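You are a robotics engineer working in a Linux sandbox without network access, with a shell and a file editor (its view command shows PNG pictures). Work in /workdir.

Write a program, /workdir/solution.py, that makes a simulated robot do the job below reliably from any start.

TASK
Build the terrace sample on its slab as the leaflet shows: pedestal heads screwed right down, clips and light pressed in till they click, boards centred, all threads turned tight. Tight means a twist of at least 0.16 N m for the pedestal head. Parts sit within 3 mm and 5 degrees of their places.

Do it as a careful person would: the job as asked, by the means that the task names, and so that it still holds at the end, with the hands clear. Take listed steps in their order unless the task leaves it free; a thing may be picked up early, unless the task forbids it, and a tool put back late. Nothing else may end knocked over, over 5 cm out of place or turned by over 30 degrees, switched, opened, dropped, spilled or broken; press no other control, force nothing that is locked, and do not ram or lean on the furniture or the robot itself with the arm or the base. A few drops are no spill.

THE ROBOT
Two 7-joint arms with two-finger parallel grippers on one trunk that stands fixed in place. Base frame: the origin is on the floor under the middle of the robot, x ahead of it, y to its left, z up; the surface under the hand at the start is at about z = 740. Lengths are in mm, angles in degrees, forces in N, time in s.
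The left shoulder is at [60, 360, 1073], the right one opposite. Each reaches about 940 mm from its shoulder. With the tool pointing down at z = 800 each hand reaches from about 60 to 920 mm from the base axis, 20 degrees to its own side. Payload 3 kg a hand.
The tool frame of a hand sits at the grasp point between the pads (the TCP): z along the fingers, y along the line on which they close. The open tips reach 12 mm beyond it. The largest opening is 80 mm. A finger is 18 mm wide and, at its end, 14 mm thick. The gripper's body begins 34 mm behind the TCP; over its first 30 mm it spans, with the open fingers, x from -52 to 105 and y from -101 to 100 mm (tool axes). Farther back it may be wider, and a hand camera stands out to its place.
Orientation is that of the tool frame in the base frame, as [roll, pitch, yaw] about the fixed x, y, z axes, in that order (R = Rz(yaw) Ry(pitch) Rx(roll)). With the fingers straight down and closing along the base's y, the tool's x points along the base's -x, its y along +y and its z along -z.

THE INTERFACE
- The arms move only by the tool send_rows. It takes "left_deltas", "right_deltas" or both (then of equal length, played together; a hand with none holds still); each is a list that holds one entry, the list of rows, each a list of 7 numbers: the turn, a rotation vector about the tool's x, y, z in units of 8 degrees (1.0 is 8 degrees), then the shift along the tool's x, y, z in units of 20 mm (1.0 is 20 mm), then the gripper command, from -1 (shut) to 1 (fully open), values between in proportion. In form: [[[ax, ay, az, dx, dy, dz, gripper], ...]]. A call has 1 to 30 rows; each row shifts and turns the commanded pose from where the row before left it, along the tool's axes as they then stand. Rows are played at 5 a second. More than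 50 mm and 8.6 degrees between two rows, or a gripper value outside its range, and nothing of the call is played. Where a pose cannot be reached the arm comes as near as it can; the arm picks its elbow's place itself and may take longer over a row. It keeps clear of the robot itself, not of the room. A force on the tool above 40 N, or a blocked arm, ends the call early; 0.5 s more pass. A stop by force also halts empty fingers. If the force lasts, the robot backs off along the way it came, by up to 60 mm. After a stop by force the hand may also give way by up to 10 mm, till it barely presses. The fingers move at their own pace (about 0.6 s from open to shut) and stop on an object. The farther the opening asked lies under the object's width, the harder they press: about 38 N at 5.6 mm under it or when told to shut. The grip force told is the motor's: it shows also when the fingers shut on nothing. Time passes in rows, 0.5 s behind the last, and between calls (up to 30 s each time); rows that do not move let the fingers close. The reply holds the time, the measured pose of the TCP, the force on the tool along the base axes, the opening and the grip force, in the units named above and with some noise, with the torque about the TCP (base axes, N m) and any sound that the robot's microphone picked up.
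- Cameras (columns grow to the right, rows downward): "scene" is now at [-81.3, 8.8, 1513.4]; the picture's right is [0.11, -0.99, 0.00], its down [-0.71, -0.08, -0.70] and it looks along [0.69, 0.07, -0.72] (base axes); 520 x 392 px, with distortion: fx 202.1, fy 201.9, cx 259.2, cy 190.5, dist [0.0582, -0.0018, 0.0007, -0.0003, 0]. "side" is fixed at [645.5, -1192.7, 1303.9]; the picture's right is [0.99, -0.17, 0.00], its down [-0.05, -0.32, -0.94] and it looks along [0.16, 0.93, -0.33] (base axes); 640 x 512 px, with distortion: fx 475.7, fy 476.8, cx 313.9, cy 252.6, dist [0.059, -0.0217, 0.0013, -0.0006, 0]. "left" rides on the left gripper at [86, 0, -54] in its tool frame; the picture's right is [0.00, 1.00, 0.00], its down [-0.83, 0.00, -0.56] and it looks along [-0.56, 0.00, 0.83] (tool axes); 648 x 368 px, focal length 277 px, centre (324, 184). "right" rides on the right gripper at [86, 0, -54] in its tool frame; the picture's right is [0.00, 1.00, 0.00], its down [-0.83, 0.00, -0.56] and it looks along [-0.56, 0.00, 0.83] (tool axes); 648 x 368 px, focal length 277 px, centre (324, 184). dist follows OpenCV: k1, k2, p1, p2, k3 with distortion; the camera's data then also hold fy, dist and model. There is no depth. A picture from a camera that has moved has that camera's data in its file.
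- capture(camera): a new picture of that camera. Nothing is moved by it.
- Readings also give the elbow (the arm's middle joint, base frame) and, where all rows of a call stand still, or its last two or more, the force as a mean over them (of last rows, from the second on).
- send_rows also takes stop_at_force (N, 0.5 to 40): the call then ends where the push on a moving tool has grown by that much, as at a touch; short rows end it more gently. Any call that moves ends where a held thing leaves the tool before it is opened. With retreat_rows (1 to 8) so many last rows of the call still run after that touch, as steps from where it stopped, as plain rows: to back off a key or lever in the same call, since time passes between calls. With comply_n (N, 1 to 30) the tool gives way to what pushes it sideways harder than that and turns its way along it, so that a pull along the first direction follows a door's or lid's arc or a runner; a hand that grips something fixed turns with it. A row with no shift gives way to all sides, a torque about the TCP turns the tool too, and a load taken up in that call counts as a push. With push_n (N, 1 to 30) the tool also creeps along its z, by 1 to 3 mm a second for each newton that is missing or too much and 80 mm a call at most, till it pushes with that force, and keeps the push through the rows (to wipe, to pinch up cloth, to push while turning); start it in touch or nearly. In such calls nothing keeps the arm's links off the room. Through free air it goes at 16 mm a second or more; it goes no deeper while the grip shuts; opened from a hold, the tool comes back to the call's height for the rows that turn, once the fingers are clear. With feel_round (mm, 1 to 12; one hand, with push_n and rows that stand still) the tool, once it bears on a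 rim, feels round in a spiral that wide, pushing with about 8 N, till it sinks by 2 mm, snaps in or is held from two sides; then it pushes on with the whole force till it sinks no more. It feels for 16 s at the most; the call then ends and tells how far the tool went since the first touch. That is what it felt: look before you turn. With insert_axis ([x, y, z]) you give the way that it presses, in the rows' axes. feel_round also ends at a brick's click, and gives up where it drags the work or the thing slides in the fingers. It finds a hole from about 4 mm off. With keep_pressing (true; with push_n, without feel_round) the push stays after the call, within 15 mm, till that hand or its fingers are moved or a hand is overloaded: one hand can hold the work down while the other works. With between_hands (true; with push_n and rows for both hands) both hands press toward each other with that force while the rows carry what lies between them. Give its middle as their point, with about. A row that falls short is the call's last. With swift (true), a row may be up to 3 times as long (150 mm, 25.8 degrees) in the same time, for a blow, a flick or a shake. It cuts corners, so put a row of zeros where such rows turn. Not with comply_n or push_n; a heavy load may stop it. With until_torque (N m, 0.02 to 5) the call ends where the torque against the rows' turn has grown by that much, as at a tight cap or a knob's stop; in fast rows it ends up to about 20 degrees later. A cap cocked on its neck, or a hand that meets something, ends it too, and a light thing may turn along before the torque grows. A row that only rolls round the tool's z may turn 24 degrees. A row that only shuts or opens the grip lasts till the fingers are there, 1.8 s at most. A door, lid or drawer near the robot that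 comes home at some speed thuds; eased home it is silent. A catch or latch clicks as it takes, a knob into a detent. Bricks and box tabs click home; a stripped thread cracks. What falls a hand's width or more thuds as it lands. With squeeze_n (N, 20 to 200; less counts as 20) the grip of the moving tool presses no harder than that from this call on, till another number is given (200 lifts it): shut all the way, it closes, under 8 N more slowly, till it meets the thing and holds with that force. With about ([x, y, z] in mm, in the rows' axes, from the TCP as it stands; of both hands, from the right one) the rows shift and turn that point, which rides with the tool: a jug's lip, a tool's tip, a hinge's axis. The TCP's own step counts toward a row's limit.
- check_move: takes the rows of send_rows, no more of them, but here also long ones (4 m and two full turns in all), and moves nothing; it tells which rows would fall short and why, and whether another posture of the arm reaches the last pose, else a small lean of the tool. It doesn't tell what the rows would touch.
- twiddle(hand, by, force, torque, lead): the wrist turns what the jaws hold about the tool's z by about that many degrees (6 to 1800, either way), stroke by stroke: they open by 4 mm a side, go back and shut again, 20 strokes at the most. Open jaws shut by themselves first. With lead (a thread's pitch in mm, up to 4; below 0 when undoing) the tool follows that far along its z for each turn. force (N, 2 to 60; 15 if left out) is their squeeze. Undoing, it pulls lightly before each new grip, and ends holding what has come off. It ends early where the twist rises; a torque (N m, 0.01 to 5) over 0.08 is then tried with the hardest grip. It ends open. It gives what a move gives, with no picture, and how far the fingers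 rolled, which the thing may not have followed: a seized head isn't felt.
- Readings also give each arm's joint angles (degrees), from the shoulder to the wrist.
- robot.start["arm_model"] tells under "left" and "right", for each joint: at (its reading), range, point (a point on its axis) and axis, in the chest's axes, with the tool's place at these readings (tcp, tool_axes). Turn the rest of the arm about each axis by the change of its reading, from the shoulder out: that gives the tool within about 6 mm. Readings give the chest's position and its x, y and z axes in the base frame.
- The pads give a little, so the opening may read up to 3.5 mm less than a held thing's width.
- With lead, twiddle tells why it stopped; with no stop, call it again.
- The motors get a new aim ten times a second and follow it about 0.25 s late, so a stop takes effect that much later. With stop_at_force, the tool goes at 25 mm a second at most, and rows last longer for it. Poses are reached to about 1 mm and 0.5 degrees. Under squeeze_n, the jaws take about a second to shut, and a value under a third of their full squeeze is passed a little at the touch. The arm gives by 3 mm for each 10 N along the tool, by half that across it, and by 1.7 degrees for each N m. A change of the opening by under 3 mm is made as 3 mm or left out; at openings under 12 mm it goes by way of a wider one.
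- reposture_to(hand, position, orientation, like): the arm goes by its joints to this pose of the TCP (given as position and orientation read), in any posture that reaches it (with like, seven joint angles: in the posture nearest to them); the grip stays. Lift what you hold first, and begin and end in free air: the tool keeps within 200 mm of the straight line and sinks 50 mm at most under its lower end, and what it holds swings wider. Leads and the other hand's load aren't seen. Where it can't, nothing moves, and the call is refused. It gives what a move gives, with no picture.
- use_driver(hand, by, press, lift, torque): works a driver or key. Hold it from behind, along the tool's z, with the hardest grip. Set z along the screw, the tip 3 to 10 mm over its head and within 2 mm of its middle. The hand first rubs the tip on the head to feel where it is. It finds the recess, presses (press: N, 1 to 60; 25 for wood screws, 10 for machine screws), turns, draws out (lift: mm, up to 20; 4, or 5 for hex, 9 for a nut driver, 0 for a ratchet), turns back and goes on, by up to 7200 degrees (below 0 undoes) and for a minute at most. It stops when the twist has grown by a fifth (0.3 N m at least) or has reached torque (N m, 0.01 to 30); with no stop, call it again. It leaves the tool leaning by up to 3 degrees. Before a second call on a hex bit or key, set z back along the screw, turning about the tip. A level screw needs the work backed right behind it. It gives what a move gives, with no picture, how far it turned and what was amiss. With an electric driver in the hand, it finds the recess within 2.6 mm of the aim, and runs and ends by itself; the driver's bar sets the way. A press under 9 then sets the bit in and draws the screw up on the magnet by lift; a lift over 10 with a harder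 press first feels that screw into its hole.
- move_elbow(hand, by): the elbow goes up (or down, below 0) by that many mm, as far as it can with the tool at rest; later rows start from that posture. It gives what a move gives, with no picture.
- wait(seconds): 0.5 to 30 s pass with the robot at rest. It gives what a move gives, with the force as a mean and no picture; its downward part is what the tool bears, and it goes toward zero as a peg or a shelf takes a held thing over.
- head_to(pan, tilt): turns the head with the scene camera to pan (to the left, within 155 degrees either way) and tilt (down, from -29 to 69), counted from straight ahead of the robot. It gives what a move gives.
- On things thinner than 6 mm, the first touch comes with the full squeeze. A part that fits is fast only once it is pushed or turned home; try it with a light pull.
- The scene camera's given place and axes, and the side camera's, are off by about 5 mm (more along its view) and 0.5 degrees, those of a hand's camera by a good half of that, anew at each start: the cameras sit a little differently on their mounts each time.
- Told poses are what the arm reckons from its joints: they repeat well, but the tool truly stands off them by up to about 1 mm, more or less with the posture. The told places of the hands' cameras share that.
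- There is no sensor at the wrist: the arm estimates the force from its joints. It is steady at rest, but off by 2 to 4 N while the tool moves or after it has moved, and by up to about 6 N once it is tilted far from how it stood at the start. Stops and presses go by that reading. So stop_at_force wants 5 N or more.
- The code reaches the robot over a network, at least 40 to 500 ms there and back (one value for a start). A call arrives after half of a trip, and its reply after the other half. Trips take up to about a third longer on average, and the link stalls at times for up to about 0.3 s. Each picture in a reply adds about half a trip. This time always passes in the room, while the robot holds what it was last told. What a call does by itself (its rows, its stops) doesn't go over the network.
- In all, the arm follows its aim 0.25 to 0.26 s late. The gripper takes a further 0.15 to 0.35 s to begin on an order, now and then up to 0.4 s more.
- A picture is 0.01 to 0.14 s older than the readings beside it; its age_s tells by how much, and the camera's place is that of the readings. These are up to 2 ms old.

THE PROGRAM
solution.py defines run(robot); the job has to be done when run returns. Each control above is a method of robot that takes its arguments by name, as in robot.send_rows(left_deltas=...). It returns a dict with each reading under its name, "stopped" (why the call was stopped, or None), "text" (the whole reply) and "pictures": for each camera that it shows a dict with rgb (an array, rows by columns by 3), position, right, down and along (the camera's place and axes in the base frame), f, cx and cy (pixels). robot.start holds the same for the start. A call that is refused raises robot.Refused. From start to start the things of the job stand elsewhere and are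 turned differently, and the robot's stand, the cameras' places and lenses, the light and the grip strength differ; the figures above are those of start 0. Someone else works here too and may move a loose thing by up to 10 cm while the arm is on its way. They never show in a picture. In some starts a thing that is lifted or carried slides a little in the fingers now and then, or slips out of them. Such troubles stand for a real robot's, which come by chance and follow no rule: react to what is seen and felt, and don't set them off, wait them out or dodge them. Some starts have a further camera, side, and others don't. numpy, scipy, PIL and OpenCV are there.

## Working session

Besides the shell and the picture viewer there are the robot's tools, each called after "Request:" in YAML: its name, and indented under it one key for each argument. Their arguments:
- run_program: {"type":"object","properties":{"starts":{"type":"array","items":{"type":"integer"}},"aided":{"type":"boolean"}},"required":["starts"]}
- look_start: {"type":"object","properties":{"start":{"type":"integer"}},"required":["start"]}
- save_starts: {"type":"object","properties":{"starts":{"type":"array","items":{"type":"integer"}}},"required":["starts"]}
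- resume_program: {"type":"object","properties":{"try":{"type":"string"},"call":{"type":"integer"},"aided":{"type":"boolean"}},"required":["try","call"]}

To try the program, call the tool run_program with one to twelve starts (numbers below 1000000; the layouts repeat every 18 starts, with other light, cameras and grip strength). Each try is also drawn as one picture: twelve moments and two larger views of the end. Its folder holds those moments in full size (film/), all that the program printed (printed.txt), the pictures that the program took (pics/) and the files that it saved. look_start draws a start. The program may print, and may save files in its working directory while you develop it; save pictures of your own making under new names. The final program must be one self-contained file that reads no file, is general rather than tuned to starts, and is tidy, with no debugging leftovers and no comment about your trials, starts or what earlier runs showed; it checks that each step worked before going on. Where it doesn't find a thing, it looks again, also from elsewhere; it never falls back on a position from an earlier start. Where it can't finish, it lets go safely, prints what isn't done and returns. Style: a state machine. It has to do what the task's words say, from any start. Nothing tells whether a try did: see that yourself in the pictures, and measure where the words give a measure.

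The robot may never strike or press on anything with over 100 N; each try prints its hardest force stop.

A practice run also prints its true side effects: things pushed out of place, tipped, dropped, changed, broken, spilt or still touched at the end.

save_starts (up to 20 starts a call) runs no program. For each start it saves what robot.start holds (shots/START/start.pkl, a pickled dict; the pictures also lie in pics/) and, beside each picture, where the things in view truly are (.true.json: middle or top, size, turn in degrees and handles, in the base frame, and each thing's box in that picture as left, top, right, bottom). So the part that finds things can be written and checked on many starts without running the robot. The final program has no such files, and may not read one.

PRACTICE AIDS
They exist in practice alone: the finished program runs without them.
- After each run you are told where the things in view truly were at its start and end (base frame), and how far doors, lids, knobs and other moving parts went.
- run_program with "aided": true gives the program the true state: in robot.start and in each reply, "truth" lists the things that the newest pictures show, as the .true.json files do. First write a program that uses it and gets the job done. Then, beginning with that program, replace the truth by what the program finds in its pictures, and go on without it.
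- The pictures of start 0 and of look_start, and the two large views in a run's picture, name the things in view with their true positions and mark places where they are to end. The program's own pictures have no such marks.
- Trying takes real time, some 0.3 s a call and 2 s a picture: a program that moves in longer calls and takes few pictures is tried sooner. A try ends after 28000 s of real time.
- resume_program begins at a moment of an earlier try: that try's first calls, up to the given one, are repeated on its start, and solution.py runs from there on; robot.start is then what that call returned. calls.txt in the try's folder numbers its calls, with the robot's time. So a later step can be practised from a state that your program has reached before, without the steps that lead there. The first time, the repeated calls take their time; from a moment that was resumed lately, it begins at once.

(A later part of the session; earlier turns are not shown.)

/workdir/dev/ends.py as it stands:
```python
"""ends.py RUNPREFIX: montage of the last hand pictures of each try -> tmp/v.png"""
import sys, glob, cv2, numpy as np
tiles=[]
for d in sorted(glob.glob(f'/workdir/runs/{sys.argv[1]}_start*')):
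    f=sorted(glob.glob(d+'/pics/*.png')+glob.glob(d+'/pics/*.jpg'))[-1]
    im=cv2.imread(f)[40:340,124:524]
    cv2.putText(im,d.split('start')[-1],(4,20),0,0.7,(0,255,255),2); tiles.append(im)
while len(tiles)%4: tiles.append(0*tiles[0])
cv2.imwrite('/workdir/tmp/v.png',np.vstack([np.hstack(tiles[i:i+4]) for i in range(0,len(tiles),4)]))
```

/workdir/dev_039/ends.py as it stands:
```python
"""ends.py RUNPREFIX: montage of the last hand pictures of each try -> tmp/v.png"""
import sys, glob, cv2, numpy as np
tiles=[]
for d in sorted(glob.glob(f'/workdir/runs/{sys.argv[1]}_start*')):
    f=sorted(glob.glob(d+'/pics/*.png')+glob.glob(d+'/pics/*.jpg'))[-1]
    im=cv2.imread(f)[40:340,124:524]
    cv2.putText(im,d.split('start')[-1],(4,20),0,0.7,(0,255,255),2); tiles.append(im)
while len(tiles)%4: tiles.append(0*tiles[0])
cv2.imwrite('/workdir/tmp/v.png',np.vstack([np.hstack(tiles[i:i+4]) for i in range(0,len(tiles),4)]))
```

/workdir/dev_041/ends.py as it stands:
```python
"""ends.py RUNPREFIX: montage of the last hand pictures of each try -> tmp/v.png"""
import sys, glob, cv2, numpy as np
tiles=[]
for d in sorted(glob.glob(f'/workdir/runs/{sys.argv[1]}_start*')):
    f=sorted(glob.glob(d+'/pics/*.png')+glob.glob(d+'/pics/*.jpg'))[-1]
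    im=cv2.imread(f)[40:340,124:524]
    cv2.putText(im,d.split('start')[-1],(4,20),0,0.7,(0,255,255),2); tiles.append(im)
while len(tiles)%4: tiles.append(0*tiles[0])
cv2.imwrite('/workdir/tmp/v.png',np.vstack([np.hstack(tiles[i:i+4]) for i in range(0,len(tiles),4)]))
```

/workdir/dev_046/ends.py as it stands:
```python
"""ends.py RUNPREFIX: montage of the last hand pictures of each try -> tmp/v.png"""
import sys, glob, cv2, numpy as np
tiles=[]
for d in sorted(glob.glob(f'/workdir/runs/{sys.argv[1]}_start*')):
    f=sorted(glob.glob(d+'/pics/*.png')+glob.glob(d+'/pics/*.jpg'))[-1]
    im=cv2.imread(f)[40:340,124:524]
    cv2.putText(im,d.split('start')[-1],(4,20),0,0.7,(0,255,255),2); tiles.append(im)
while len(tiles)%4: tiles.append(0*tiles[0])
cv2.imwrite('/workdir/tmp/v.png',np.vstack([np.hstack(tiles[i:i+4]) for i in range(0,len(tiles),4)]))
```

Request:
run_program:
  starts: [253,254,255,256,257,258,259,260,261,262,263,264]

```text
start 253: the program ran to its end; ended at 1045 s after 646 calls; force stops 0; side effects: none; picture: runs/046_start253/film.png
truly, at the start (base frame, mm): pedestal slab middle [718.0, 64.0, 766.0], turned -92.0 degrees; joist pad middle [705.0, -290.0, 744.0], turned -90.0 degrees; joist pad middle [709.0, -371.0, 744.0], turned -94.0 degrees; joist pad middle [767.0, -300.0, 744.0], turned -90.0 degrees; joist pad middle [799.0, -408.0, 744.0], turned -88.0 degrees; aluminium joist middle [852.0, 325.0, 752.0], turned -3.0 degrees; aluminium joist middle [895.0, -266.0, 752.0], turned -13.0 degrees; reeded teak board middle [601.0, 379.0, 750.0], turned -88.0 degrees; drilled teak board middle [779.0, 372.0, 750.0], turned -92.0 degrees; reeded teak board middle [686.0, 390.0, 750.0], turned -90.0 degrees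; pedestal head middle [714.0, -133.0, 766.0], turned -92.0 degrees; pedestal head middle [710.0, -219.0, 766.0], turned -88.0 degrees; pedestal head middle [790.0, -140.0, 766.0], turned -95.0 degrees; pedestal head middle [785.0, -213.0, 766.0], turned -90.0 degrees; board clip middle [589.0, -177.0, 754.0], turned -102.0 degrees; board clip middle [579.0, -224.0, 754.0], turned -102.0 degrees
truly, at the end (base frame, mm): pedestal slab middle [700.0, 64.0, 766.0], turned -93.0 degrees; joist pad middle [616.0, 149.0, 807.0], turned -51.0 degrees; joist pad middle [607.0, -10.0, 807.0], turned -63.0 degrees; joist pad middle [782.0, -21.0, 807.0], turned -67.0 degrees; aluminium joist middle [703.0, 143.0, 823.0], turned 87.0 degrees; aluminium joist middle [694.0, -15.0, 823.0], turned -93.0 degrees; reeded teak board middle [764.0, 61.0, 846.0], turned -93.0 degrees; drilled teak board middle [699.0, 65.0, 846.0], turned -93.0 degrees; reeded teak board middle [633.0, 69.0, 846.0], turned -93.0 degrees; pedestal head middle [792.0, 138.0, 804.0], turned -66.0 degrees; pedestal head middle [617.0, 149.0, 804.0], turned -41.0 degrees; pedestal head middle [607.0, -11.0, 804.0], turned -72.0 degrees; pedestal head middle [783.0, -21.0, 804.0], turned -65.0 degrees; marker light middle [699.0, 65.0, 858.0], turned -71.0 degrees; clip holder middle [596.0, -260.0, 746.0], turned -102.0 degrees
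LOWER: the pad left the fingers
CARRY: the drilled board left the fingers
LOWER: the light doesn't go into its place

start 254: the program ran to its end; ended at 942 s after 577 calls; force stops 0; side effects: none; picture: runs/046_start254/film.png
truly, at the start (base frame, mm): pedestal slab middle [736.0, 66.0, 766.0], turned -87.0 degrees; joist pad middle [706.0, -294.0, 744.0], turned -79.0 degrees; joist pad middle [661.0, -375.0, 744.0], turned -97.0 degrees; joist pad middle [777.0, -294.0, 744.0], turned -115.0 degrees; joist pad middle [812.0, -383.0, 744.0], turned -81.0 degrees; aluminium joist middle [855.0, 420.0, 752.0], turned 11.0 degrees; aluminium joist middle [855.0, -225.0, 752.0], turned -2.0 degrees; reeded teak board middle [594.0, 373.0, 750.0], turned -92.0 degrees; drilled teak board middle [769.0, 377.0, 750.0], turned -90.0 degrees; reeded teak board middle [680.0, 396.0, 750.0], turned -92.0 degrees; pedestal head middle [712.0, -117.0, 766.0], turned -92.0 degrees; pedestal head middle [708.0, -194.0, 766.0], turned -94.0 degrees; pedestal head middle [785.0, -130.0, 766.0], turned -90.0 degrees; pedestal head middle [783.0, -208.0, 766.0], turned -93.0 degrees; board clip middle [583.0, -144.0, 754.0], turned -87.0 degrees; board clip middle [586.0, -192.0, 754.0], turned -87.0 degrees
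truly, at the end (base frame, mm): pedestal slab middle [713.0, 66.0, 766.0], turned -89.0 degrees; joist pad middle [624.0, 144.0, 807.0], turned -47.0 degrees; joist pad middle [802.0, -12.0, 807.0], turned -66.0 degrees; joist pad middle [626.0, -15.0, 807.0], turned -99.0 degrees; joist pad middle [799.0, 147.0, 807.0], turned -65.0 degrees; aluminium joist middle [711.0, 145.0, 823.0], turned 91.0 degrees; aluminium joist middle [713.0, -13.0, 823.0], turned -89.0 degrees; reeded teak board middle [778.0, 67.0, 846.0], turned -89.0 degrees; drilled teak board middle [712.0, 66.0, 846.0], turned -89.0 degrees; reeded teak board middle [646.0, 65.0, 846.0], turned -89.0 degrees; pedestal head middle [800.0, 147.0, 804.0], turned -63.0 degrees; pedestal head middle [624.0, 145.0, 804.0], turned -52.0 degrees; pedestal head middle [626.0, -15.0, 804.0], turned -73.0 degrees; pedestal head middle [802.0, -13.0, 804.0], turned -64.0 degrees; marker light middle [712.0, 66.0, 858.0], turned -55.0 degrees; clip holder middle [612.0, -223.0, 746.0], turned -87.0 degrees

start 255: the program ran to its end; ended at 1168 s after 658 calls; force stops 0; side effects: none; picture: runs/046_start255/film.png
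truly, at the start (base frame, mm): pedestal slab middle [708.0, 61.0, 766.0], turned -91.0 degrees; joist pad middle [715.0, -288.0, 744.0], turned -83.0 degrees; joist pad middle [706.0, -365.0, 744.0], turned -97.0 degrees; joist pad middle [790.0, -296.0, 744.0], turned -87.0 degrees; joist pad middle [795.0, -371.0, 744.0], turned -82.0 degrees; aluminium joist middle [868.0, 398.0, 752.0], turned 2.0 degrees; aluminium joist middle [893.0, -236.0, 752.0], turned 11.0 degrees; reeded teak board middle [577.0, 337.0, 750.0], turned -92.0 degrees; drilled teak board middle [765.0, 377.0, 750.0], turned -84.0 degrees; reeded teak board middle [667.0, 411.0, 750.0], turned -90.0 degrees; pedestal head middle [711.0, -122.0, 766.0], turned -81.0 degrees; pedestal head middle [706.0, -200.0, 766.0], turned -79.0 degrees; pedestal head middle [808.0, -119.0, 766.0], turned -93.0 degrees; pedestal head middle [783.0, -215.0, 766.0], turned -105.0 degrees; board clip middle [576.0, -168.0, 754.0], turned -95.0 degrees; board clip middle [571.0, -216.0, 754.0], turned -95.0 degrees
truly, at the end (base frame, mm): pedestal slab middle [682.0, 62.0, 766.0], turned -92.0 degrees; joist pad middle [772.0, 139.0, 807.0], turned -40.0 degrees; joist pad middle [596.0, 145.0, 807.0], turned -53.0 degrees; joist pad middle [590.0, -14.0, 807.0], turned 161.0 degrees; joist pad middle [766.0, -21.0, 807.0], turned -54.0 degrees; aluminium joist middle [685.0, 141.0, 823.0], turned 88.0 degrees; aluminium joist middle [679.0, -17.0, 823.0], turned -92.0 degrees; reeded teak board middle [748.0, 59.0, 846.0], turned -92.0 degrees; drilled teak board middle [682.0, 61.0, 846.0], turned -92.0 degrees; reeded teak board middle [615.0, 64.0, 846.0], turned -92.0 degrees; pedestal head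 middle [772.0, 139.0, 804.0], turned -51.0 degrees; pedestal head middle [596.0, 145.0, 804.0], turned -34.0 degrees; pedestal head middle [591.0, -15.0, 804.0], turned -148.0 degrees; pedestal head middle [767.0, -21.0, 804.0], turned -80.0 degrees; marker light middle [682.0, 61.0, 858.0], turned -66.0 degrees; clip holder middle [592.0, -249.0, 746.0], turned -95.0 degrees
CARRY: the head left the fingers
CARRY: the right arm was stopped: stopped in row 10 (right hand): the held thing left the tool; the commanded pose is now the measured one
SIGHT: the fingers have no room at the pad
DRAG: the pad had to be shifted
CARRY: the pad left the fingers

start 256: the program ran to its end; ended at 935 s after 592 calls; force stops 0; side effects: none; picture: runs/046_start256/film.png
truly, at the start (base frame, mm): pedestal slab middle [740.0, 82.0, 766.0], turned -87.0 degrees; joist pad middle [721.0, -293.0, 744.0], turned -93.0 degrees; joist pad middle [590.0, -385.0, 744.0], turned -94.0 degrees; joist pad middle [780.0, -290.0, 744.0], turned -90.0 degrees; joist pad middle [668.0, -393.0, 744.0], turned -84.0 degrees; aluminium joist middle [857.0, 349.0, 752.0], turned -8.0 degrees; aluminium joist middle [931.0, -218.0, 752.0], turned 16.0 degrees; reeded teak board middle [584.0, 406.0, 750.0], turned -92.0 degrees; drilled teak board middle [770.0, 370.0, 750.0], turned -90.0 degrees; reeded teak board middle [686.0, 388.0, 750.0], turned -89.0 degrees; pedestal head middle [702.0, -142.0, 766.0], turned -85.0 degrees; pedestal head middle [704.0, -221.0, 766.0], turned -98.0 degrees; pedestal head middle [787.0, -137.0, 766.0], turned -86.0 degrees; pedestal head middle [789.0, -223.0, 766.0], turned -94.0 degrees; board clip middle [571.0, -155.0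, 754.0], turned -87.0 degrees; board clip middle [574.0, -203.0, 754.0], turned -87.0 degrees
truly, at the end (base frame, mm): pedestal slab middle [721.0, 82.0, 766.0], turned -89.0 degrees; joist pad middle [631.0, 160.0, 807.0], turned -62.0 degrees; joist pad middle [634.0, 0.0, 807.0], turned -77.0 degrees; joist pad middle [807.0, 164.0, 807.0], turned -58.0 degrees; joist pad middle [810.0, 5.0, 807.0], turned -52.0 degrees; aluminium joist middle [719.0, 161.0, 823.0], turned 91.0 degrees; aluminium joist middle [722.0, 3.0, 823.0], turned -89.0 degrees; reeded teak board middle [654.0, 81.0, 846.0], turned -88.0 degrees; drilled teak board middle [720.0, 83.0, 846.0], turned -89.0 degrees; reeded teak board middle [786.0, 83.0, 846.0], turned -89.0 degrees; pedestal head middle [807.0, 164.0, 804.0], turned -53.0 degrees; pedestal head middle [631.0, 160.0, 804.0], turned -57.0 degrees; pedestal head middle [635.0, 0.0, 804.0], turned -57.0 degrees; pedestal head middle [811.0, 4.0, 804.0], turned -65.0 degrees; marker light middle [720.0, 83.0, 858.0], turned -54.0 degrees; clip holder middle [599.0, -233.0, 746.0], turned -86.0 degrees

start 257: the program ran to its end; ended at 988 s after 576 calls; force stops 0; side effects: none; picture: runs/046_start257/film.png
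truly, at the start (base frame, mm): pedestal slab middle [738.0, 57.0, 766.0], turned -89.0 degrees; joist pad middle [689.0, -286.0, 744.0], turned -85.0 degrees; joist pad middle [593.0, -388.0, 744.0], turned -77.0 degrees; joist pad middle [754.0, -299.0, 744.0], turned -84.0 degrees; joist pad middle [685.0, -358.0, 744.0], turned -105.0 degrees; aluminium joist middle [941.0, 368.0, 752.0], turned -36.0 degrees; aluminium joist middle [855.0, -242.0, 752.0], turned 1.0 degrees; reeded teak board middle [566.0, 365.0, 750.0], turned -90.0 degrees; drilled teak board middle [784.0, 333.0, 750.0], turned -84.0 degrees; reeded teak board middle [643.0, 390.0, 750.0], turned -88.0 degrees; pedestal head middle [710.0, -123.0, 766.0], turned -92.0 degrees; pedestal head middle [694.0, -217.0, 766.0], turned -85.0 degrees; pedestal head middle [788.0, -133.0, 766.0], turned -88.0 degrees; pedestal head middle [781.0, -219.0, 766.0], turned -94.0 degrees; board clip middle [576.0, -122.0, 754.0], turned -88.0 degrees; board clip middle [577.0, -170.0, 754.0], turned -88.0 degrees
truly, at the end (base frame, mm): pedestal slab middle [721.0, 59.0, 766.0], turned -89.0 degrees; joist pad middle [809.0, -21.0, 807.0], turned -69.0 degrees; joist pad middle [807.0, 139.0, 807.0], turned -46.0 degrees; joist pad middle [631.0, 137.0, 807.0], turned -53.0 degrees; joist pad middle [633.0, -23.0, 807.0], turned -74.0 degrees; aluminium joist middle [719.0, 138.0, 823.0], turned -89.0 degrees; aluminium joist middle [721.0, -21.0, 823.0], turned -89.0 degrees; reeded teak board middle [654.0, 58.0, 846.0], turned -89.0 degrees; drilled teak board middle [719.0, 60.0, 846.0], turned -89.0 degrees; reeded teak board middle [785.0, 59.0, 846.0], turned -89.0 degrees; pedestal head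 middle [808.0, 140.0, 804.0], turned -64.0 degrees; pedestal head middle [632.0, 137.0, 804.0], turned -38.0 degrees; pedestal head middle [634.0, -23.0, 804.0], turned -76.0 degrees; pedestal head middle [810.0, -20.0, 804.0], turned -61.0 degrees; board clip middle [653.0, 137.0, 837.0], turned -71.0 degrees; board clip middle [719.0, 138.0, 837.0], turned -72.0 degrees
GRASP: the board has been moved

start 258: the program ran to its end; ended at 1237 s after 622 calls; force stops 0; side effects: none; picture: runs/046_start258/film.png
truly, at the start (base frame, mm): pedestal slab middle [754.0, 62.0, 766.0], turned -92.0 degrees; joist pad middle [712.0, -299.0, 744.0], turned -80.0 degrees; joist pad middle [590.0, -364.0, 744.0], turned -87.0 degrees; joist pad middle [803.0, -290.0, 744.0], turned -95.0 degrees; joist pad middle [798.0, -387.0, 744.0], turned -120.0 degrees; aluminium joist middle [851.0, 410.0, 752.0], turned -1.0 degrees; aluminium joist middle [891.0, -260.0, 752.0], turned -18.0 degrees; reeded teak board middle [572.0, 361.0, 750.0], turned -91.0 degrees; drilled teak board middle [761.0, 359.0, 750.0], turned -93.0 degrees; reeded teak board middle [663.0, 392.0, 750.0], turned -96.0 degrees; pedestal head middle [696.0, -130.0, 766.0], turned -101.0 degrees; pedestal head middle [689.0, -224.0, 766.0], turned -86.0 degrees; pedestal head middle [795.0, -122.0, 766.0], turned -86.0 degrees; pedestal head middle [793.0, -215.0, 766.0], turned -94.0 degrees; board clip middle [568.0, -135.0, 754.0], turned -95.0 degrees; board clip middle [564.0, -182.0, 754.0], turned -95.0 degrees
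truly, at the end (base frame, mm): pedestal slab middle [731.0, 57.0, 766.0], turned -94.0 degrees; joist pad middle [648.0, 142.0, 807.0], turned -54.0 degrees; joist pad middle [638.0, -16.0, 807.0], turned -51.0 degrees; joist pad middle [824.0, 131.0, 807.0], turned -54.0 degrees; joist pad middle [813.0, -28.0, 807.0], turned -95.0 degrees; aluminium joist middle [736.0, 136.0, 823.0], turned 86.0 degrees; aluminium joist middle [725.0, -22.0, 823.0], turned -94.0 degrees; reeded teak board middle [796.0, 52.0, 846.0], turned -94.0 degrees; drilled teak board middle [730.0, 58.0, 846.0], turned -94.0 degrees; reeded teak board middle [665.0, 61.0, 846.0], turned -94.0 degrees; pedestal head middle [824.0, 131.0, 804.0], turned -62.0 degrees; pedestal head middle [649.0, 143.0, 804.0], turned -42.0 degrees; pedestal head middle [638.0, -17.0, 804.0], turned -78.0 degrees; pedestal head middle [814.0, -28.0, 804.0], turned -70.0 degrees; marker light middle [730.0, 58.0, 858.0], turned -70.0 degrees; clip holder middle [584.0, -217.0, 746.0], turned -95.0 degrees

start 259: the program ran to its end; ended at 1134 s after 664 calls; force stops 0; side effects: none; picture: runs/046_start259/film.png
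truly, at the start (base frame, mm): pedestal slab middle [739.0, 76.0, 766.0], turned -96.0 degrees; joist pad middle [696.0, -296.0, 744.0], turned -94.0 degrees; joist pad middle [715.0, -360.0, 744.0], turned -83.0 degrees; joist pad middle [778.0, -292.0, 744.0], turned -88.0 degrees; joist pad middle [841.0, -385.0, 744.0], turned -87.0 degrees; aluminium joist middle [861.0, 418.0, 752.0], turned -13.0 degrees; aluminium joist middle [864.0, -239.0, 752.0], turned 0.0 degrees; reeded teak board middle [571.0, 381.0, 750.0], turned -88.0 degrees; drilled teak board middle [756.0, 368.0, 750.0], turned -89.0 degrees; reeded teak board middle [671.0, 393.0, 750.0], turned -89.0 degrees; pedestal head middle [701.0, -142.0, 766.0], turned -97.0 degrees; pedestal head middle [714.0, -224.0, 766.0], turned -85.0 degrees; pedestal head middle [780.0, -120.0, 766.0], turned -83.0 degrees; pedestal head middle [795.0, -220.0, 766.0], turned -95.0 degrees; board clip middle [589.0, -151.0, 754.0], turned -93.0 degrees; board clip middle [586.0, -199.0, 754.0], turned -93.0 degrees
truly, at the end (base frame, mm): pedestal slab middle [721.0, 71.0, 766.0], turned -97.0 degrees; joist pad middle [798.0, -18.0, 807.0], turned -88.0 degrees; joist pad middle [642.0, 160.0, 807.0], turned -30.0 degrees; joist pad middle [817.0, 140.0, 807.0], turned 20.0 degrees; joist pad middle [624.0, 3.0, 807.0], turned -79.0 degrees; aluminium joist middle [729.0, 150.0, 823.0], turned 83.0 degrees; aluminium joist middle [710.0, -8.0, 823.0], turned -97.0 degrees; reeded teak board middle [785.0, 64.0, 846.0], turned -97.0 degrees; drilled teak board middle [719.0, 71.0, 846.0], turned -97.0 degrees; reeded teak board middle [654.0, 80.0, 846.0], turned -97.0 degrees; pedestal head middle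 [817.0, 140.0, 804.0], turned -72.0 degrees; pedestal head middle [643.0, 161.0, 804.0], turned -28.0 degrees; pedestal head middle [624.0, 2.0, 804.0], turned -65.0 degrees; pedestal head middle [799.0, -19.0, 804.0], turned -59.0 degrees; board clip middle [729.0, 150.0, 837.0], turned -67.0 degrees; board clip middle [710.0, -8.0, 837.0], turned -84.0 degrees
CARRY: the pad left the fingers
CARRY: the pad left the fingers

start 260: the program ran to its end; ended at 1087 s after 620 calls; force stops 0; side effects: none; picture: runs/046_start260/film.png
truly, at the start (base frame, mm): pedestal slab middle [726.0, 75.0, 766.0], turned -94.0 degrees; joist pad middle [708.0, -269.0, 744.0], turned -76.0 degrees; joist pad middle [677.0, -352.0, 744.0], turned -105.0 degrees; joist pad middle [770.0, -276.0, 744.0], turned -87.0 degrees; joist pad middle [826.0, -400.0, 744.0], turned -58.0 degrees; aluminium joist middle [860.0, 387.0, 752.0], turned 4.0 degrees; aluminium joist middle [892.0, -251.0, 752.0], turned -25.0 degrees; reeded teak board middle [583.0, 381.0, 750.0], turned -83.0 degrees; drilled teak board middle [761.0, 363.0, 750.0], turned -88.0 degrees; reeded teak board middle [680.0, 365.0, 750.0], turned -90.0 degrees; pedestal head middle [713.0, -126.0, 766.0], turned -91.0 degrees; pedestal head middle [712.0, -195.0, 766.0], turned -93.0 degrees; pedestal head middle [789.0, -124.0, 766.0], turned -89.0 degrees; pedestal head middle [785.0, -203.0, 766.0], turned -86.0 degrees; board clip middle [564.0, -123.0, 754.0], turned -85.0 degrees; board clip middle [568.0, -171.0, 754.0], turned -85.0 degrees
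truly, at the end (base frame, mm): pedestal slab middle [708.0, 73.0, 766.0], turned -96.0 degrees; joist pad middle [803.0, 143.0, 807.0], turned -51.0 degrees; joist pad middle [611.0, 3.0, 807.0], turned -91.0 degrees; joist pad middle [628.0, 161.0, 807.0], turned -47.0 degrees; joist pad middle [786.0, -15.0, 807.0], turned -33.0 degrees; aluminium joist middle [715.0, 152.0, 823.0], turned 84.0 degrees; aluminium joist middle [699.0, -6.0, 823.0], turned -96.0 degrees; reeded teak board middle [772.0, 66.0, 846.0], turned -96.0 degrees; drilled teak board middle [706.0, 73.0, 846.0], turned -96.0 degrees; reeded teak board middle [641.0, 79.0, 846.0], turned -96.0 degrees; pedestal head middle [803.0, 144.0, 804.0], turned -54.0 degrees; pedestal head middle [628.0, 162.0, 804.0], turned -39.0 degrees; pedestal head middle [612.0, 2.0, 804.0], turned -65.0 degrees; pedestal head middle [787.0, -15.0, 804.0], turned -61.0 degrees; board clip middle [715.0, 152.0, 837.0], turned -60.0 degrees; board clip middle [765.0, -12.0, 837.0], turned -76.0 degrees
SIGHT: the pad isn't where it was
CHECK: the board can't be made out
CARRY: the slab can't be made out
CARRY: the slab can't be made out

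start 261: the program ran to its end; ended at 896 s after 572 calls; force stops 0; side effects: none; picture: runs/046_start261/film.png
truly, at the start (base frame, mm): pedestal slab middle [716.0, 63.0, 766.0], turned -98.0 degrees; joist pad middle [698.0, -282.0, 744.0], turned -91.0 degrees; joist pad middle [642.0, -376.0, 744.0], turned -79.0 degrees; joist pad middle [768.0, -291.0, 744.0], turned -100.0 degrees; joist pad middle [725.0, -383.0, 744.0], turned -104.0 degrees; aluminium joist middle [842.0, 392.0, 752.0], turned 2.0 degrees; aluminium joist middle [876.0, -261.0, 752.0], turned 10.0 degrees; reeded teak board middle [568.0, 372.0, 750.0], turned -92.0 degrees; drilled teak board middle [766.0, 364.0, 750.0], turned -90.0 degrees; reeded teak board middle [660.0, 359.0, 750.0], turned -95.0 degrees; pedestal head middle [715.0, -144.0, 766.0], turned -90.0 degrees; pedestal head middle [693.0, -217.0, 766.0], turned -95.0 degrees; pedestal head middle [794.0, -133.0, 766.0], turned -87.0 degrees; pedestal head middle [769.0, -219.0, 766.0], turned -85.0 degrees; board clip middle [566.0, -148.0, 754.0], turned -86.0 degrees; board clip middle [569.0, -196.0, 754.0], turned -86.0 degrees
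truly, at the end (base frame, mm): pedestal slab middle [695.0, 64.0, 766.0], turned -99.0 degrees; joist pad middle [595.0, -2.0, 807.0], turned -52.0 degrees; joist pad middle [769.0, -30.0, 807.0], turned -43.0 degrees; joist pad middle [794.0, 129.0, 807.0], turned -65.0 degrees; joist pad middle [620.0, 157.0, 807.0], turned -7.0 degrees; aluminium joist middle [707.0, 144.0, 823.0], turned 81.0 degrees; aluminium joist middle [683.0, -15.0, 823.0], turned -99.0 degrees; reeded teak board middle [760.0, 54.0, 846.0], turned -99.0 degrees; drilled teak board middle [694.0, 64.0, 846.0], turned -98.0 degrees; reeded teak board middle [630.0, 74.0, 846.0], turned -99.0 degrees; pedestal head middle [794.0, 129.0, 804.0], turned -71.0 degrees; pedestal head middle [620.0, 157.0, 804.0], turned -40.0 degrees; pedestal head middle [595.0, -1.0, 804.0], turned -82.0 degrees; pedestal head middle [769.0, -29.0, 804.0], turned -67.0 degrees; board clip middle [707.0, 144.0, 837.0], turned -65.0 degrees; board clip middle [618.0, -5.0, 837.0], turned -65.0 degrees

start 262: the program ran to its end; ended at 951 s after 594 calls; force stops 0; side effects: none; picture: runs/046_start262/film.png
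truly, at the start (base frame, mm): pedestal slab middle [741.0, 61.0, 766.0], turned -90.0 degrees; joist pad middle [714.0, -294.0, 744.0], turned -119.0 degrees; joist pad middle [672.0, -397.0, 744.0], turned -99.0 degrees; joist pad middle [792.0, -296.0, 744.0], turned -94.0 degrees; joist pad middle [757.0, -364.0, 744.0], turned -92.0 degrees; aluminium joist middle [903.0, 398.0, 752.0], turned -22.0 degrees; aluminium joist middle [863.0, -245.0, 752.0], turned -3.0 degrees; reeded teak board middle [584.0, 403.0, 750.0], turned -88.0 degrees; drilled teak board middle [764.0, 342.0, 750.0], turned -88.0 degrees; reeded teak board middle [671.0, 341.0, 750.0], turned -93.0 degrees; pedestal head middle [700.0, -125.0, 766.0], turned -84.0 degrees; pedestal head middle [702.0, -206.0, 766.0], turned -101.0 degrees; pedestal head middle [795.0, -144.0, 766.0], turned -89.0 degrees; pedestal head middle [776.0, -221.0, 766.0], turned -88.0 degrees; board clip middle [588.0, -127.0, 754.0], turned -93.0 degrees; board clip middle [586.0, -175.0, 754.0], turned -93.0 degrees
truly, at the end (base frame, mm): pedestal slab middle [719.0, 61.0, 766.0], turned -91.0 degrees; joist pad middle [632.0, 141.0, 807.0], turned -89.0 degrees; joist pad middle [805.0, -20.0, 807.0], turned -68.0 degrees; joist pad middle [807.0, 140.0, 807.0], turned -50.0 degrees; joist pad middle [630.0, -18.0, 807.0], turned -48.0 degrees; aluminium joist middle [719.0, 140.0, 823.0], turned -91.0 degrees; aluminium joist middle [717.0, -18.0, 823.0], turned -91.0 degrees; reeded teak board middle [652.0, 62.0, 846.0], turned -90.0 degrees; drilled teak board middle [718.0, 61.0, 846.0], turned -91.0 degrees; reeded teak board middle [784.0, 60.0, 846.0], turned -90.0 degrees; pedestal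 head middle [808.0, 140.0, 804.0], turned -64.0 degrees; pedestal head middle [630.0, -18.0, 804.0], turned -76.0 degrees; pedestal head middle [632.0, 142.0, 804.0], turned -63.0 degrees; pedestal head middle [806.0, -20.0, 804.0], turned -61.0 degrees; board clip middle [785.0, 140.0, 837.0], turned -61.0 degrees; board clip middle [719.0, 140.0, 837.0], turned -76.0 degrees
SIGHT: the head isn't where it was
CARRY: the joist left the fingers

start 263: the program ran to its end; ended at 1722 s after 735 calls; force stops 1, the hardest at 59 N; side effects: none; picture: runs/046_start263/film.png
truly, at the start (base frame, mm): pedestal slab middle [744.0, 55.0, 766.0], turned -93.0 degrees; joist pad middle [696.0, -276.0, 744.0], turned -91.0 degrees; joist pad middle [643.0, -363.0, 744.0], turned -100.0 degrees; joist pad middle [715.0, -336.0, 744.0], turned -93.0 degrees; joist pad middle [782.0, -392.0, 744.0], turned -102.0 degrees; aluminium joist middle [852.0, 416.0, 752.0], turned -9.0 degrees; aluminium joist middle [855.0, -252.0, 752.0], turned 4.0 degrees; reeded teak board middle [570.0, 384.0, 750.0], turned -90.0 degrees; drilled teak board middle [763.0, 349.0, 750.0], turned -90.0 degrees; reeded teak board middle [661.0, 358.0, 750.0], turned -96.0 degrees; pedestal head middle [690.0, -134.0, 766.0], turned -99.0 degrees; pedestal head middle [709.0, -210.0, 766.0], turned -87.0 degrees; pedestal head middle [780.0, -143.0, 766.0], turned -84.0 degrees; pedestal head middle [785.0, -213.0, 766.0], turned -90.0 degrees; board clip middle [574.0, -134.0, 754.0], turned -96.0 degrees; board clip middle [569.0, -182.0, 754.0], turned -96.0 degrees
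truly, at the end (base frame, mm): pedestal slab middle [690.0, 58.0, 766.0], turned -94.0 degrees; joist pad middle [783.0, 132.0, 807.0], turned -80.0 degrees; joist pad middle [597.0, -16.0, 807.0], turned -45.0 degrees; joist pad middle [607.0, 143.0, 807.0], turned -52.0 degrees; joist pad middle [772.0, -28.0, 807.0], turned -76.0 degrees; aluminium joist middle [695.0, 137.0, 823.0], turned 86.0 degrees; aluminium joist middle [685.0, -22.0, 823.0], turned -94.0 degrees; reeded teak board middle [570.0, 384.0, 750.0], turned -90.0 degrees; drilled teak board middle [763.0, 349.0, 750.0], turned -90.0 degrees; reeded teak board middle [661.0, 358.0, 750.0], turned -96.0 degrees; pedestal head middle [597.0, -16.0, 804.0], turned -17.0 degrees; pedestal head middle [607.0, 144.0, 804.0], turned -36.0 degrees; pedestal head middle [783.0, 132.0, 804.0], turned -39.0 degrees; pedestal head middle [772.0, -28.0, 804.0], turned -65.0 degrees; board clip middle [761.0, 133.0, 837.0], turned -70.0 degrees; board clip middle [685.0, -22.0, 837.0], turned -85.0 degrees
CARRY: the head left the fingers
SIGHT: the head isn't where it was
SIGHT: the clip doesn't lie as it did
SIGHT: the fingers have no room at the clip
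SIGHT: the fingers have no room at the clip
SIGHT: the fingers have no room at the clip
DRAG: the clip had to be shifted
GRASP: the right arm was stopped: stopped in row 16 (right hand): the force on the tool passed its limit at 59 N (the readings are from after the stop); the commanded pose is now the measured one
SIGHT: the fingers have no room at the clip
SIGHT: the fingers have no room at the clip
DRAG: the clip had to be shifted
SIGHT: the fingers have no room at the clip
Not done: clip, board, board, drilled board, light

start 264: the program ran to its end; ended at 906 s after 580 calls; force stops 0; side effects: none; picture: runs/046_start264/film.png
truly, at the start (base frame, mm): pedestal slab middle [708.0, 80.0, 766.0], turned -90.0 degrees; joist pad middle [710.0, -301.0, 744.0], turned -92.0 degrees; joist pad middle [673.0, -395.0, 744.0], turned -59.0 degrees; joist pad middle [796.0, -290.0, 744.0], turned -81.0 degrees; joist pad middle [814.0, -389.0, 744.0], turned -103.0 degrees; aluminium joist middle [837.0, 334.0, 752.0], turned 1.0 degrees; aluminium joist middle [898.0, -222.0, 752.0], turned 10.0 degrees; reeded teak board middle [586.0, 417.0, 750.0], turned -95.0 degrees; drilled teak board middle [759.0, 401.0, 750.0], turned -87.0 degrees; reeded teak board middle [675.0, 379.0, 750.0], turned -90.0 degrees; pedestal head middle [710.0, -113.0, 766.0], turned -86.0 degrees; pedestal head middle [711.0, -186.0, 766.0], turned -92.0 degrees; pedestal head middle [783.0, -133.0, 766.0], turned -84.0 degrees; pedestal head middle [819.0, -222.0, 766.0], turned -90.0 degrees; board clip middle [594.0, -143.0, 754.0], turned -94.0 degrees; board clip middle [590.0, -191.0, 754.0], turned -94.0 degrees
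truly, at the end (base frame, mm): pedestal slab middle [687.0, 79.0, 766.0], turned -91.0 degrees; joist pad middle [597.0, 0.0, 807.0], turned -66.0 degrees; joist pad middle [773.0, -2.0, 807.0], turned -30.0 degrees; joist pad middle [776.0, 157.0, 807.0], turned -36.0 degrees; joist pad middle [601.0, 160.0, 807.0], turned -59.0 degrees; aluminium joist middle [688.0, 158.0, 823.0], turned 89.0 degrees; aluminium joist middle [685.0, 0.0, 823.0], turned -91.0 degrees; reeded teak board middle [621.0, 80.0, 846.0], turned -91.0 degrees; drilled teak board middle [686.0, 78.0, 846.0], turned -91.0 degrees; reeded teak board middle [752.0, 78.0, 846.0], turned -91.0 degrees; pedestal head middle [777.0, 157.0, 804.0], turned -76.0 degrees; pedestal head middle [774.0, -3.0, 804.0], turned -66.0 degrees; pedestal head middle [601.0, 161.0, 804.0], turned -55.0 degrees; pedestal head middle [598.0, 1.0, 804.0], turned -45.0 degrees; board clip middle [751.0, -2.0, 837.0], turned -82.0 degrees; board clip middle [619.0, 1.0, 837.0], turned -66.0 degrees
GRASP: the jaws didn't close on the pad
SIGHT: the pad isn't where it was
```

```bash
cd /workdir && python3 dev/ends.py 046 && ls runs/046_start263 runs/046_start263/film && ls runs/046_start263/pics | wc -l && sed -n 1,5p runs/046_start263/calls.txt | cut -c1-250; grep -n capture runs/046_start263/calls.txt | awk '{print $1,$2,$3,$4,$5,$6}' | tail -90 | tr '\n' ';'
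```

```text
runs/046_start263:
calls.txt
film
film.png
pics
printed.txt
solution.py

runs/046_start263/film:
00_0s.png
01_63s.png
02_105s.png
03_170s.png
04_269s.png
05_411s.png
06_576s.png
07_796s.png
08_981s.png
09_1210s.png
10_1426s.png
11_1722s.png
298
1 3.6 s send_rows
2 6.1 s send_rows
3 6.4 s capture
4 9.5 s send_rows
5 9.8 s capture
345:345 760.1 s capture  ;352:352 773.2 s capture  ;360:360 785.6 s capture  ;362:362 790.5 s capture  ;369:369 802.7 s capture  ;377:377 815.6 s capture  ;380:380 824.4 s capture  ;387:387 838.9 s capture  ;395:395 851.3 s capture  ;398:398 859.2 s capture  ;405:405 873.9 s capture  ;413:413 885.8 s capture  ;416:416 895.4 s capture  ;424:424 908.9 s capture  ;437:437 927.2 s capture  ;439:439 932.0 s capture  ;446:446 943.7 s capture  ;459:459 960.0 s capture  ;462:462 966.7 s capture  ;470:470 979.8 s capture  ;483:483 996.2 s capture  ;485:485 1000.3 s capture  ;492:492 1011.7 s capture  ;507:507 1030.3 s capture  ;510:510 1039.5 s capture  ;517:517 1051.1 s capture  ;530:530 1067.5 s capture  ;533:533 1075.7 s capture  ;535:535 1079.3 s capture  ;539:539 1087.1 s capture  ;541:541 1091.0 s capture  ;543:543 1095.0 s capture  ;545:545 1102.2 s capture  ;547:547 1106.2 s capture  ;549:549 1110.2 s capture  ;551:551 1122.0 s capture  ;553:553 1126.0 s capture  ;555:555 1129.9 s capture  ;562:562 1144.8 s capture  ;571:571 1162.5 s capture  ;573:573 1167.7 s capture  ;575:575 1172.8 s capture  ;579:579 1200.1 s capture  ;581:581 1205.0 s capture  ;583:583 1210.0 s capture  ;587:587 1235.5 s capture  ;589:589 1240.4 s capture  ;591:591 1245.4 s capture  ;595:595 1272.8 s capture  ;597:597 1277.8 s capture  ;599:599 1282.7 s capture  ;607:607 1306.6 s capture  ;609:609 1310.6 s capture  ;611:611 1314.5 s capture  ;613:613 1322.3 s capture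  ;615:615 1327.5 s capture  ;617:617 1332.7 s capture  ;619:619 1354.3 s capture  ;621:621 1359.5 s capture  ;623:623 1364.7 s capture  ;629:629 1397.0 s capture  ;631:631 1402.1 s capture  ;633:633 1407.3 s capture  ;640:640 1426.3 s capture  ;648:648 1444.4 s capture  ;650:650 1449.5 s capture  ;652:652 1454.8 s capture  ;656:656 1479.3 s capture  ;658:658 1484.5 s capture  ;660:660 1489.7 s capture  ;664:664 1516.3 s capture  ;666:666 1521.4 s capture  ;668:668 1526.6 s capture  ;676:676 1549.9 s capture  ;678:678 1553.8 s capture  ;680:680 1557.7 s capture  ;682:682 1565.2 s capture  ;684:684 1569.9 s capture  ;686:686 1574.7 s capture  ;688:688 1593.6 s capture  ;690:690 1598.4 s capture  ;692:692 1603.1 s capture  ;699:699 1622.0 s capture  ;707:707 1641.3 s capture  ;709:709 1646.6 s capture  ;711:711 1651.8 s capture  ;715:715 1675.8 s capture  ;717:717 1680.7 s capture  ;719:719 1685.8 s capture  ;727:727 1707.0 s capture  ;
```

View /workdir/tmp/v.png

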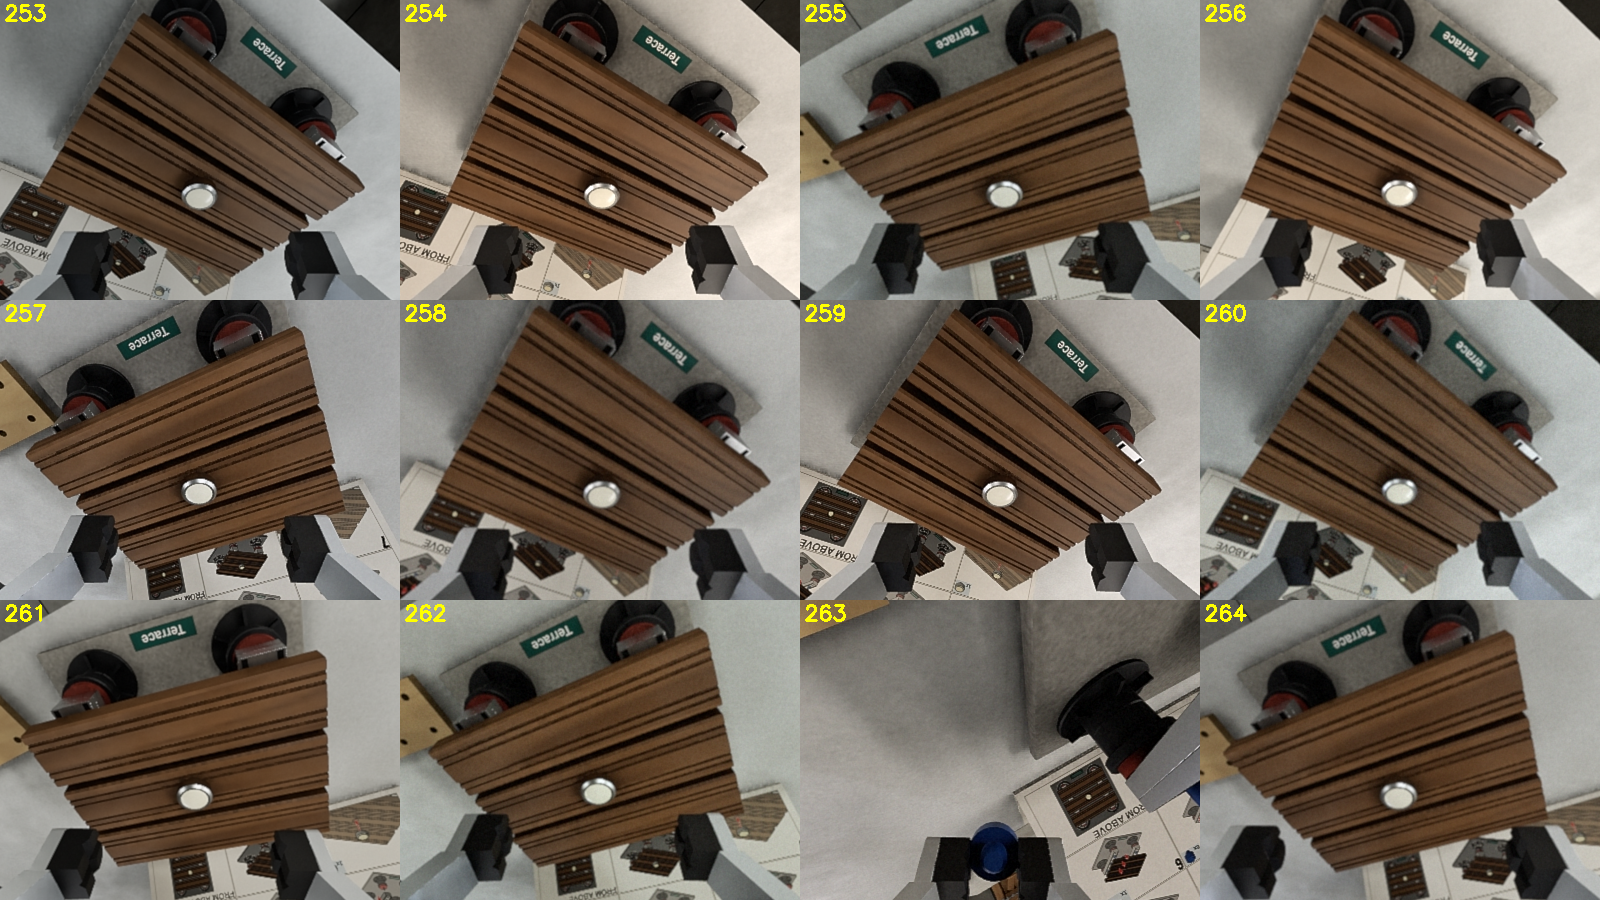

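```bash
cd /workdir && ls runs/046_start263/pics | grep -v json | tr '\n' ' ' | cut -c1-400; cat dev/mont.py; grep capture runs/046_start263/calls.txt | awk '{print NR":"$1}' | tr '\n' ' '
```

```text
000_left.png 000_right.png 000_scene.png 000_side.png 004_left.png 006_left.png 009_left.png 013_right.png 015_right.png 018_right.png 020_right.png 024_left.png 027_left.png 031_right.png 047_right.png 051_left.png 066_right.png 068_right.png 071_right.png 074_right.png 076_right.png 079_right.png 082_right.png 090_right.png 101_left.png 109_left.png 147_left.png 151_right.png 159_right.png 197_r
import sys, cv2, numpy as np
# mont.py out scale cols files...
out,sc,cols=sys.argv[1],float(sys.argv[2]),int(sys.argv[3])
ims=[]
for f in sys.argv[4:]:
    a=cv2.imread(f)[::-1,::-1]
    a=cv2.resize(a,None,fx=sc,fy=sc,interpolation=cv2.INTER_CUBIC if sc>1 else cv2.INTER_AREA).copy()
    cv2.putText(a,f.split('/')[-1],(4,a.shape[0]-6),0,0.5,(0,255,255),1)
    ims.append(a)
while len(ims)%cols: ims.append(np.zeros_like(ims[0]))
cv2.imwrite(out,np.vstack([np.hstack(ims[i:i+cols]) for i in range(0,len(ims),cols)]))
1:3 2:5 3:7 4:10 5:12 6:14 7:16 8:19 9:21 10:24 11:36 12:39 13:50 14:52 15:54 16:56 17:58 18:60 19:62 20:69 21:78 22:85 23:118 24:121 25:129 26:162 27:164 28:171 29:204 30:206 31:208 32:210 33:218 34:227 35:229 36:231 37:235 38:237 39:239 40:241 41:243 42:245 43:247 44:249 45:251 46:259 47:292 48:294 49:301 50:310 51:317 52:325 53:328 54:335 55:343 56:345 57:352 58:360 59:362 60:369 61:377 62:380 63:387 64:395 65:398 66:405 67:413 68:416 69:424 70:437 71:439 72:446 73:459 74:462 75:470 76:483 77:485 78:492 79:507 80:510 81:517 82:530 83:533 84:535 85:539 86:541 87:543 88:545 89:547 90:549 91:551 92:553 93:555 94:562 95:571 96:573 97:575 98:579 99:581 100:583 101:587 102:589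 103:591 104:595 105:597 106:599 107:607 108:609 109:611 110:613 111:615 112:617 113:619 114:621 115:623 116:629 117:631 118:633 119:640 120:648 121:650 122:652 123:656 124:658 125:660 126:664 127:666 128:668 129:676 130:678 131:680 132:682 133:684 134:686 135:688 136:690 137:692 138:699 139:707 140:709 141:711 142:715 143:717 144:719 145:727 
```

```bash
cd /workdir && cat > dev/caps.sh <<'EOF'
#!/bin/bash
# caps.sh RUN scale cols n1 n2 ... : montage of the n-th captures
run=$1; sc=$2; cols=$3; shift 3
files=($(ls /workdir/runs/$run/pics/*.png | grep -v /000_ | sort -t/ -k6 -n))
sel=(); for n in "$@"; do sel+=(${files[$((n-1))]}); done
python3 /workdir/dev/mont.py /workdir/tmp/v.png $sc $cols "${sel[@]}"
EOF
chmod +x dev/caps.sh; dev/caps.sh 046_start263 0.75 3 68 77 80 83 84 85 88 89 94 95 96 97
```

```text
(no output)
```

View /workdir/tmp/v.png

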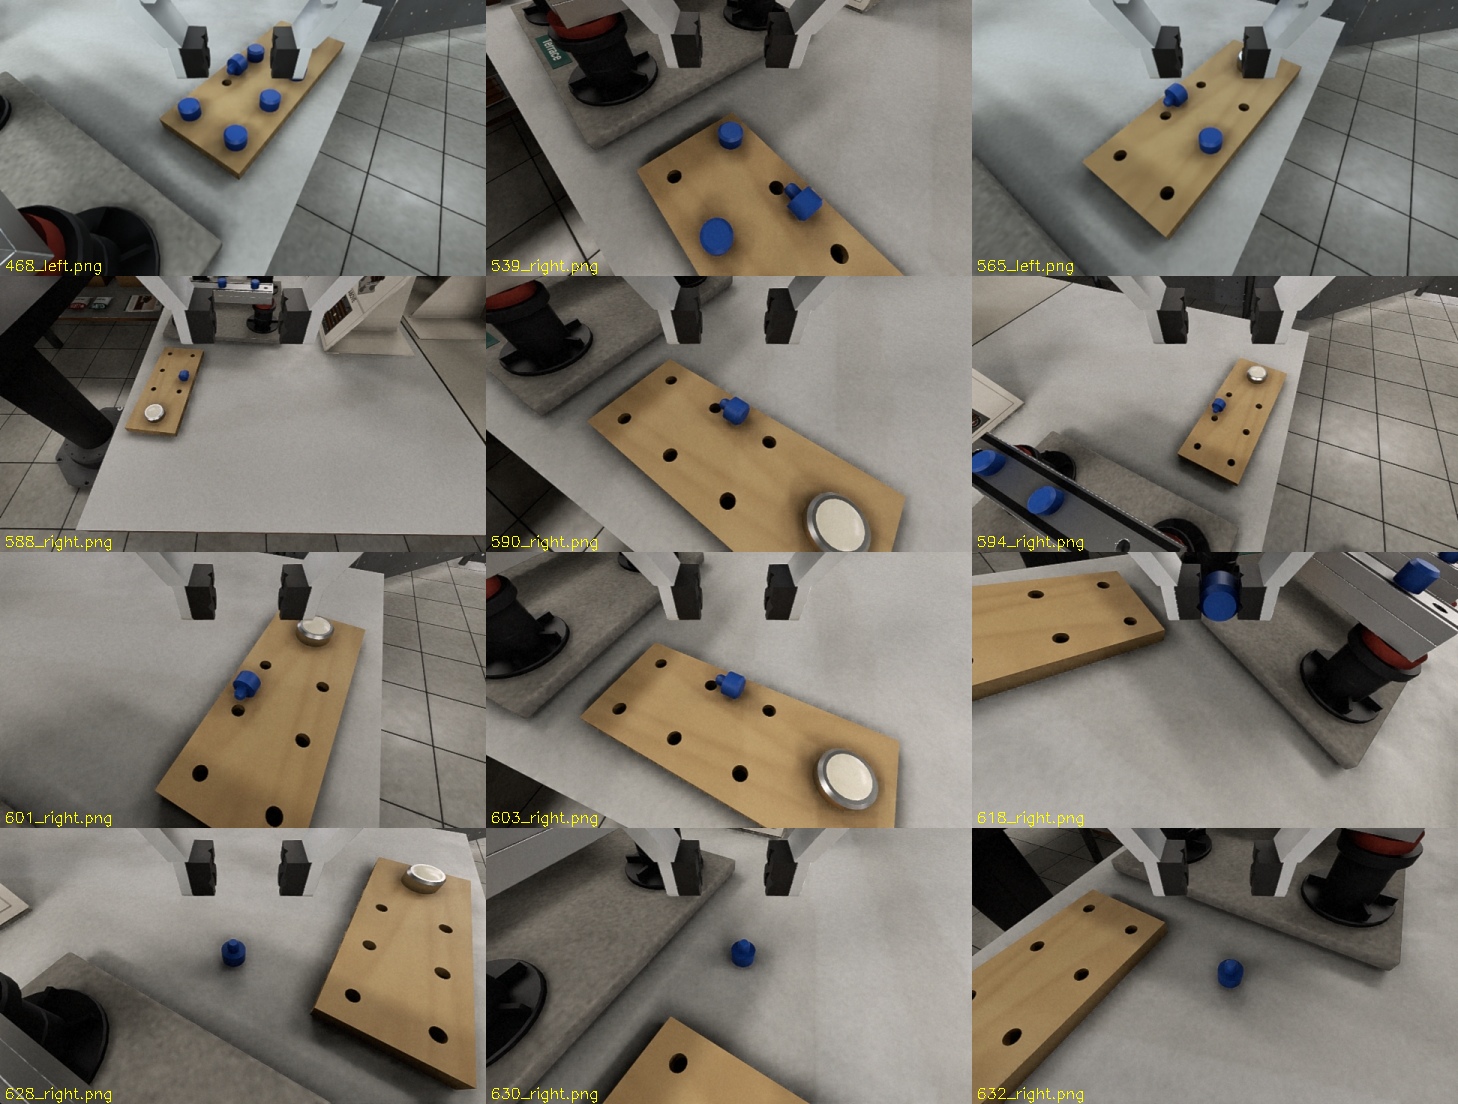

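```bash
cd /workdir && dev/caps.sh 046_start263 0.75 3 7 9 11 12 13 14 15 16 17 19 29 30; cp tmp/v.png tmp/v1.png; dev/caps.sh 046_start263 0.75 3 104 110 111 116 119 120 121 132 135 138 139 142; sed -n 623,640p runs/046_start263/calls.txt
```

```text
623 1364.7 s capture
624 1371.2 s send_rows
625 1373.0 s wait
626 1374.7 s send_rows
627 1395.6 s send_rows
628 1396.7 s send_rows
629 1397.0 s capture
630 1401.8 s send_rows
631 1402.1 s capture
632 1406.9 s send_rows
633 1407.3 s capture
634 1413.4 s send_rows
635 1414.4 s send_rows
636 1416.3 s send_rows
637 1417.7 s send_rows
638 1419.3 s send_rows
639 1426.0 s send_rows
640 1426.3 s capture
```

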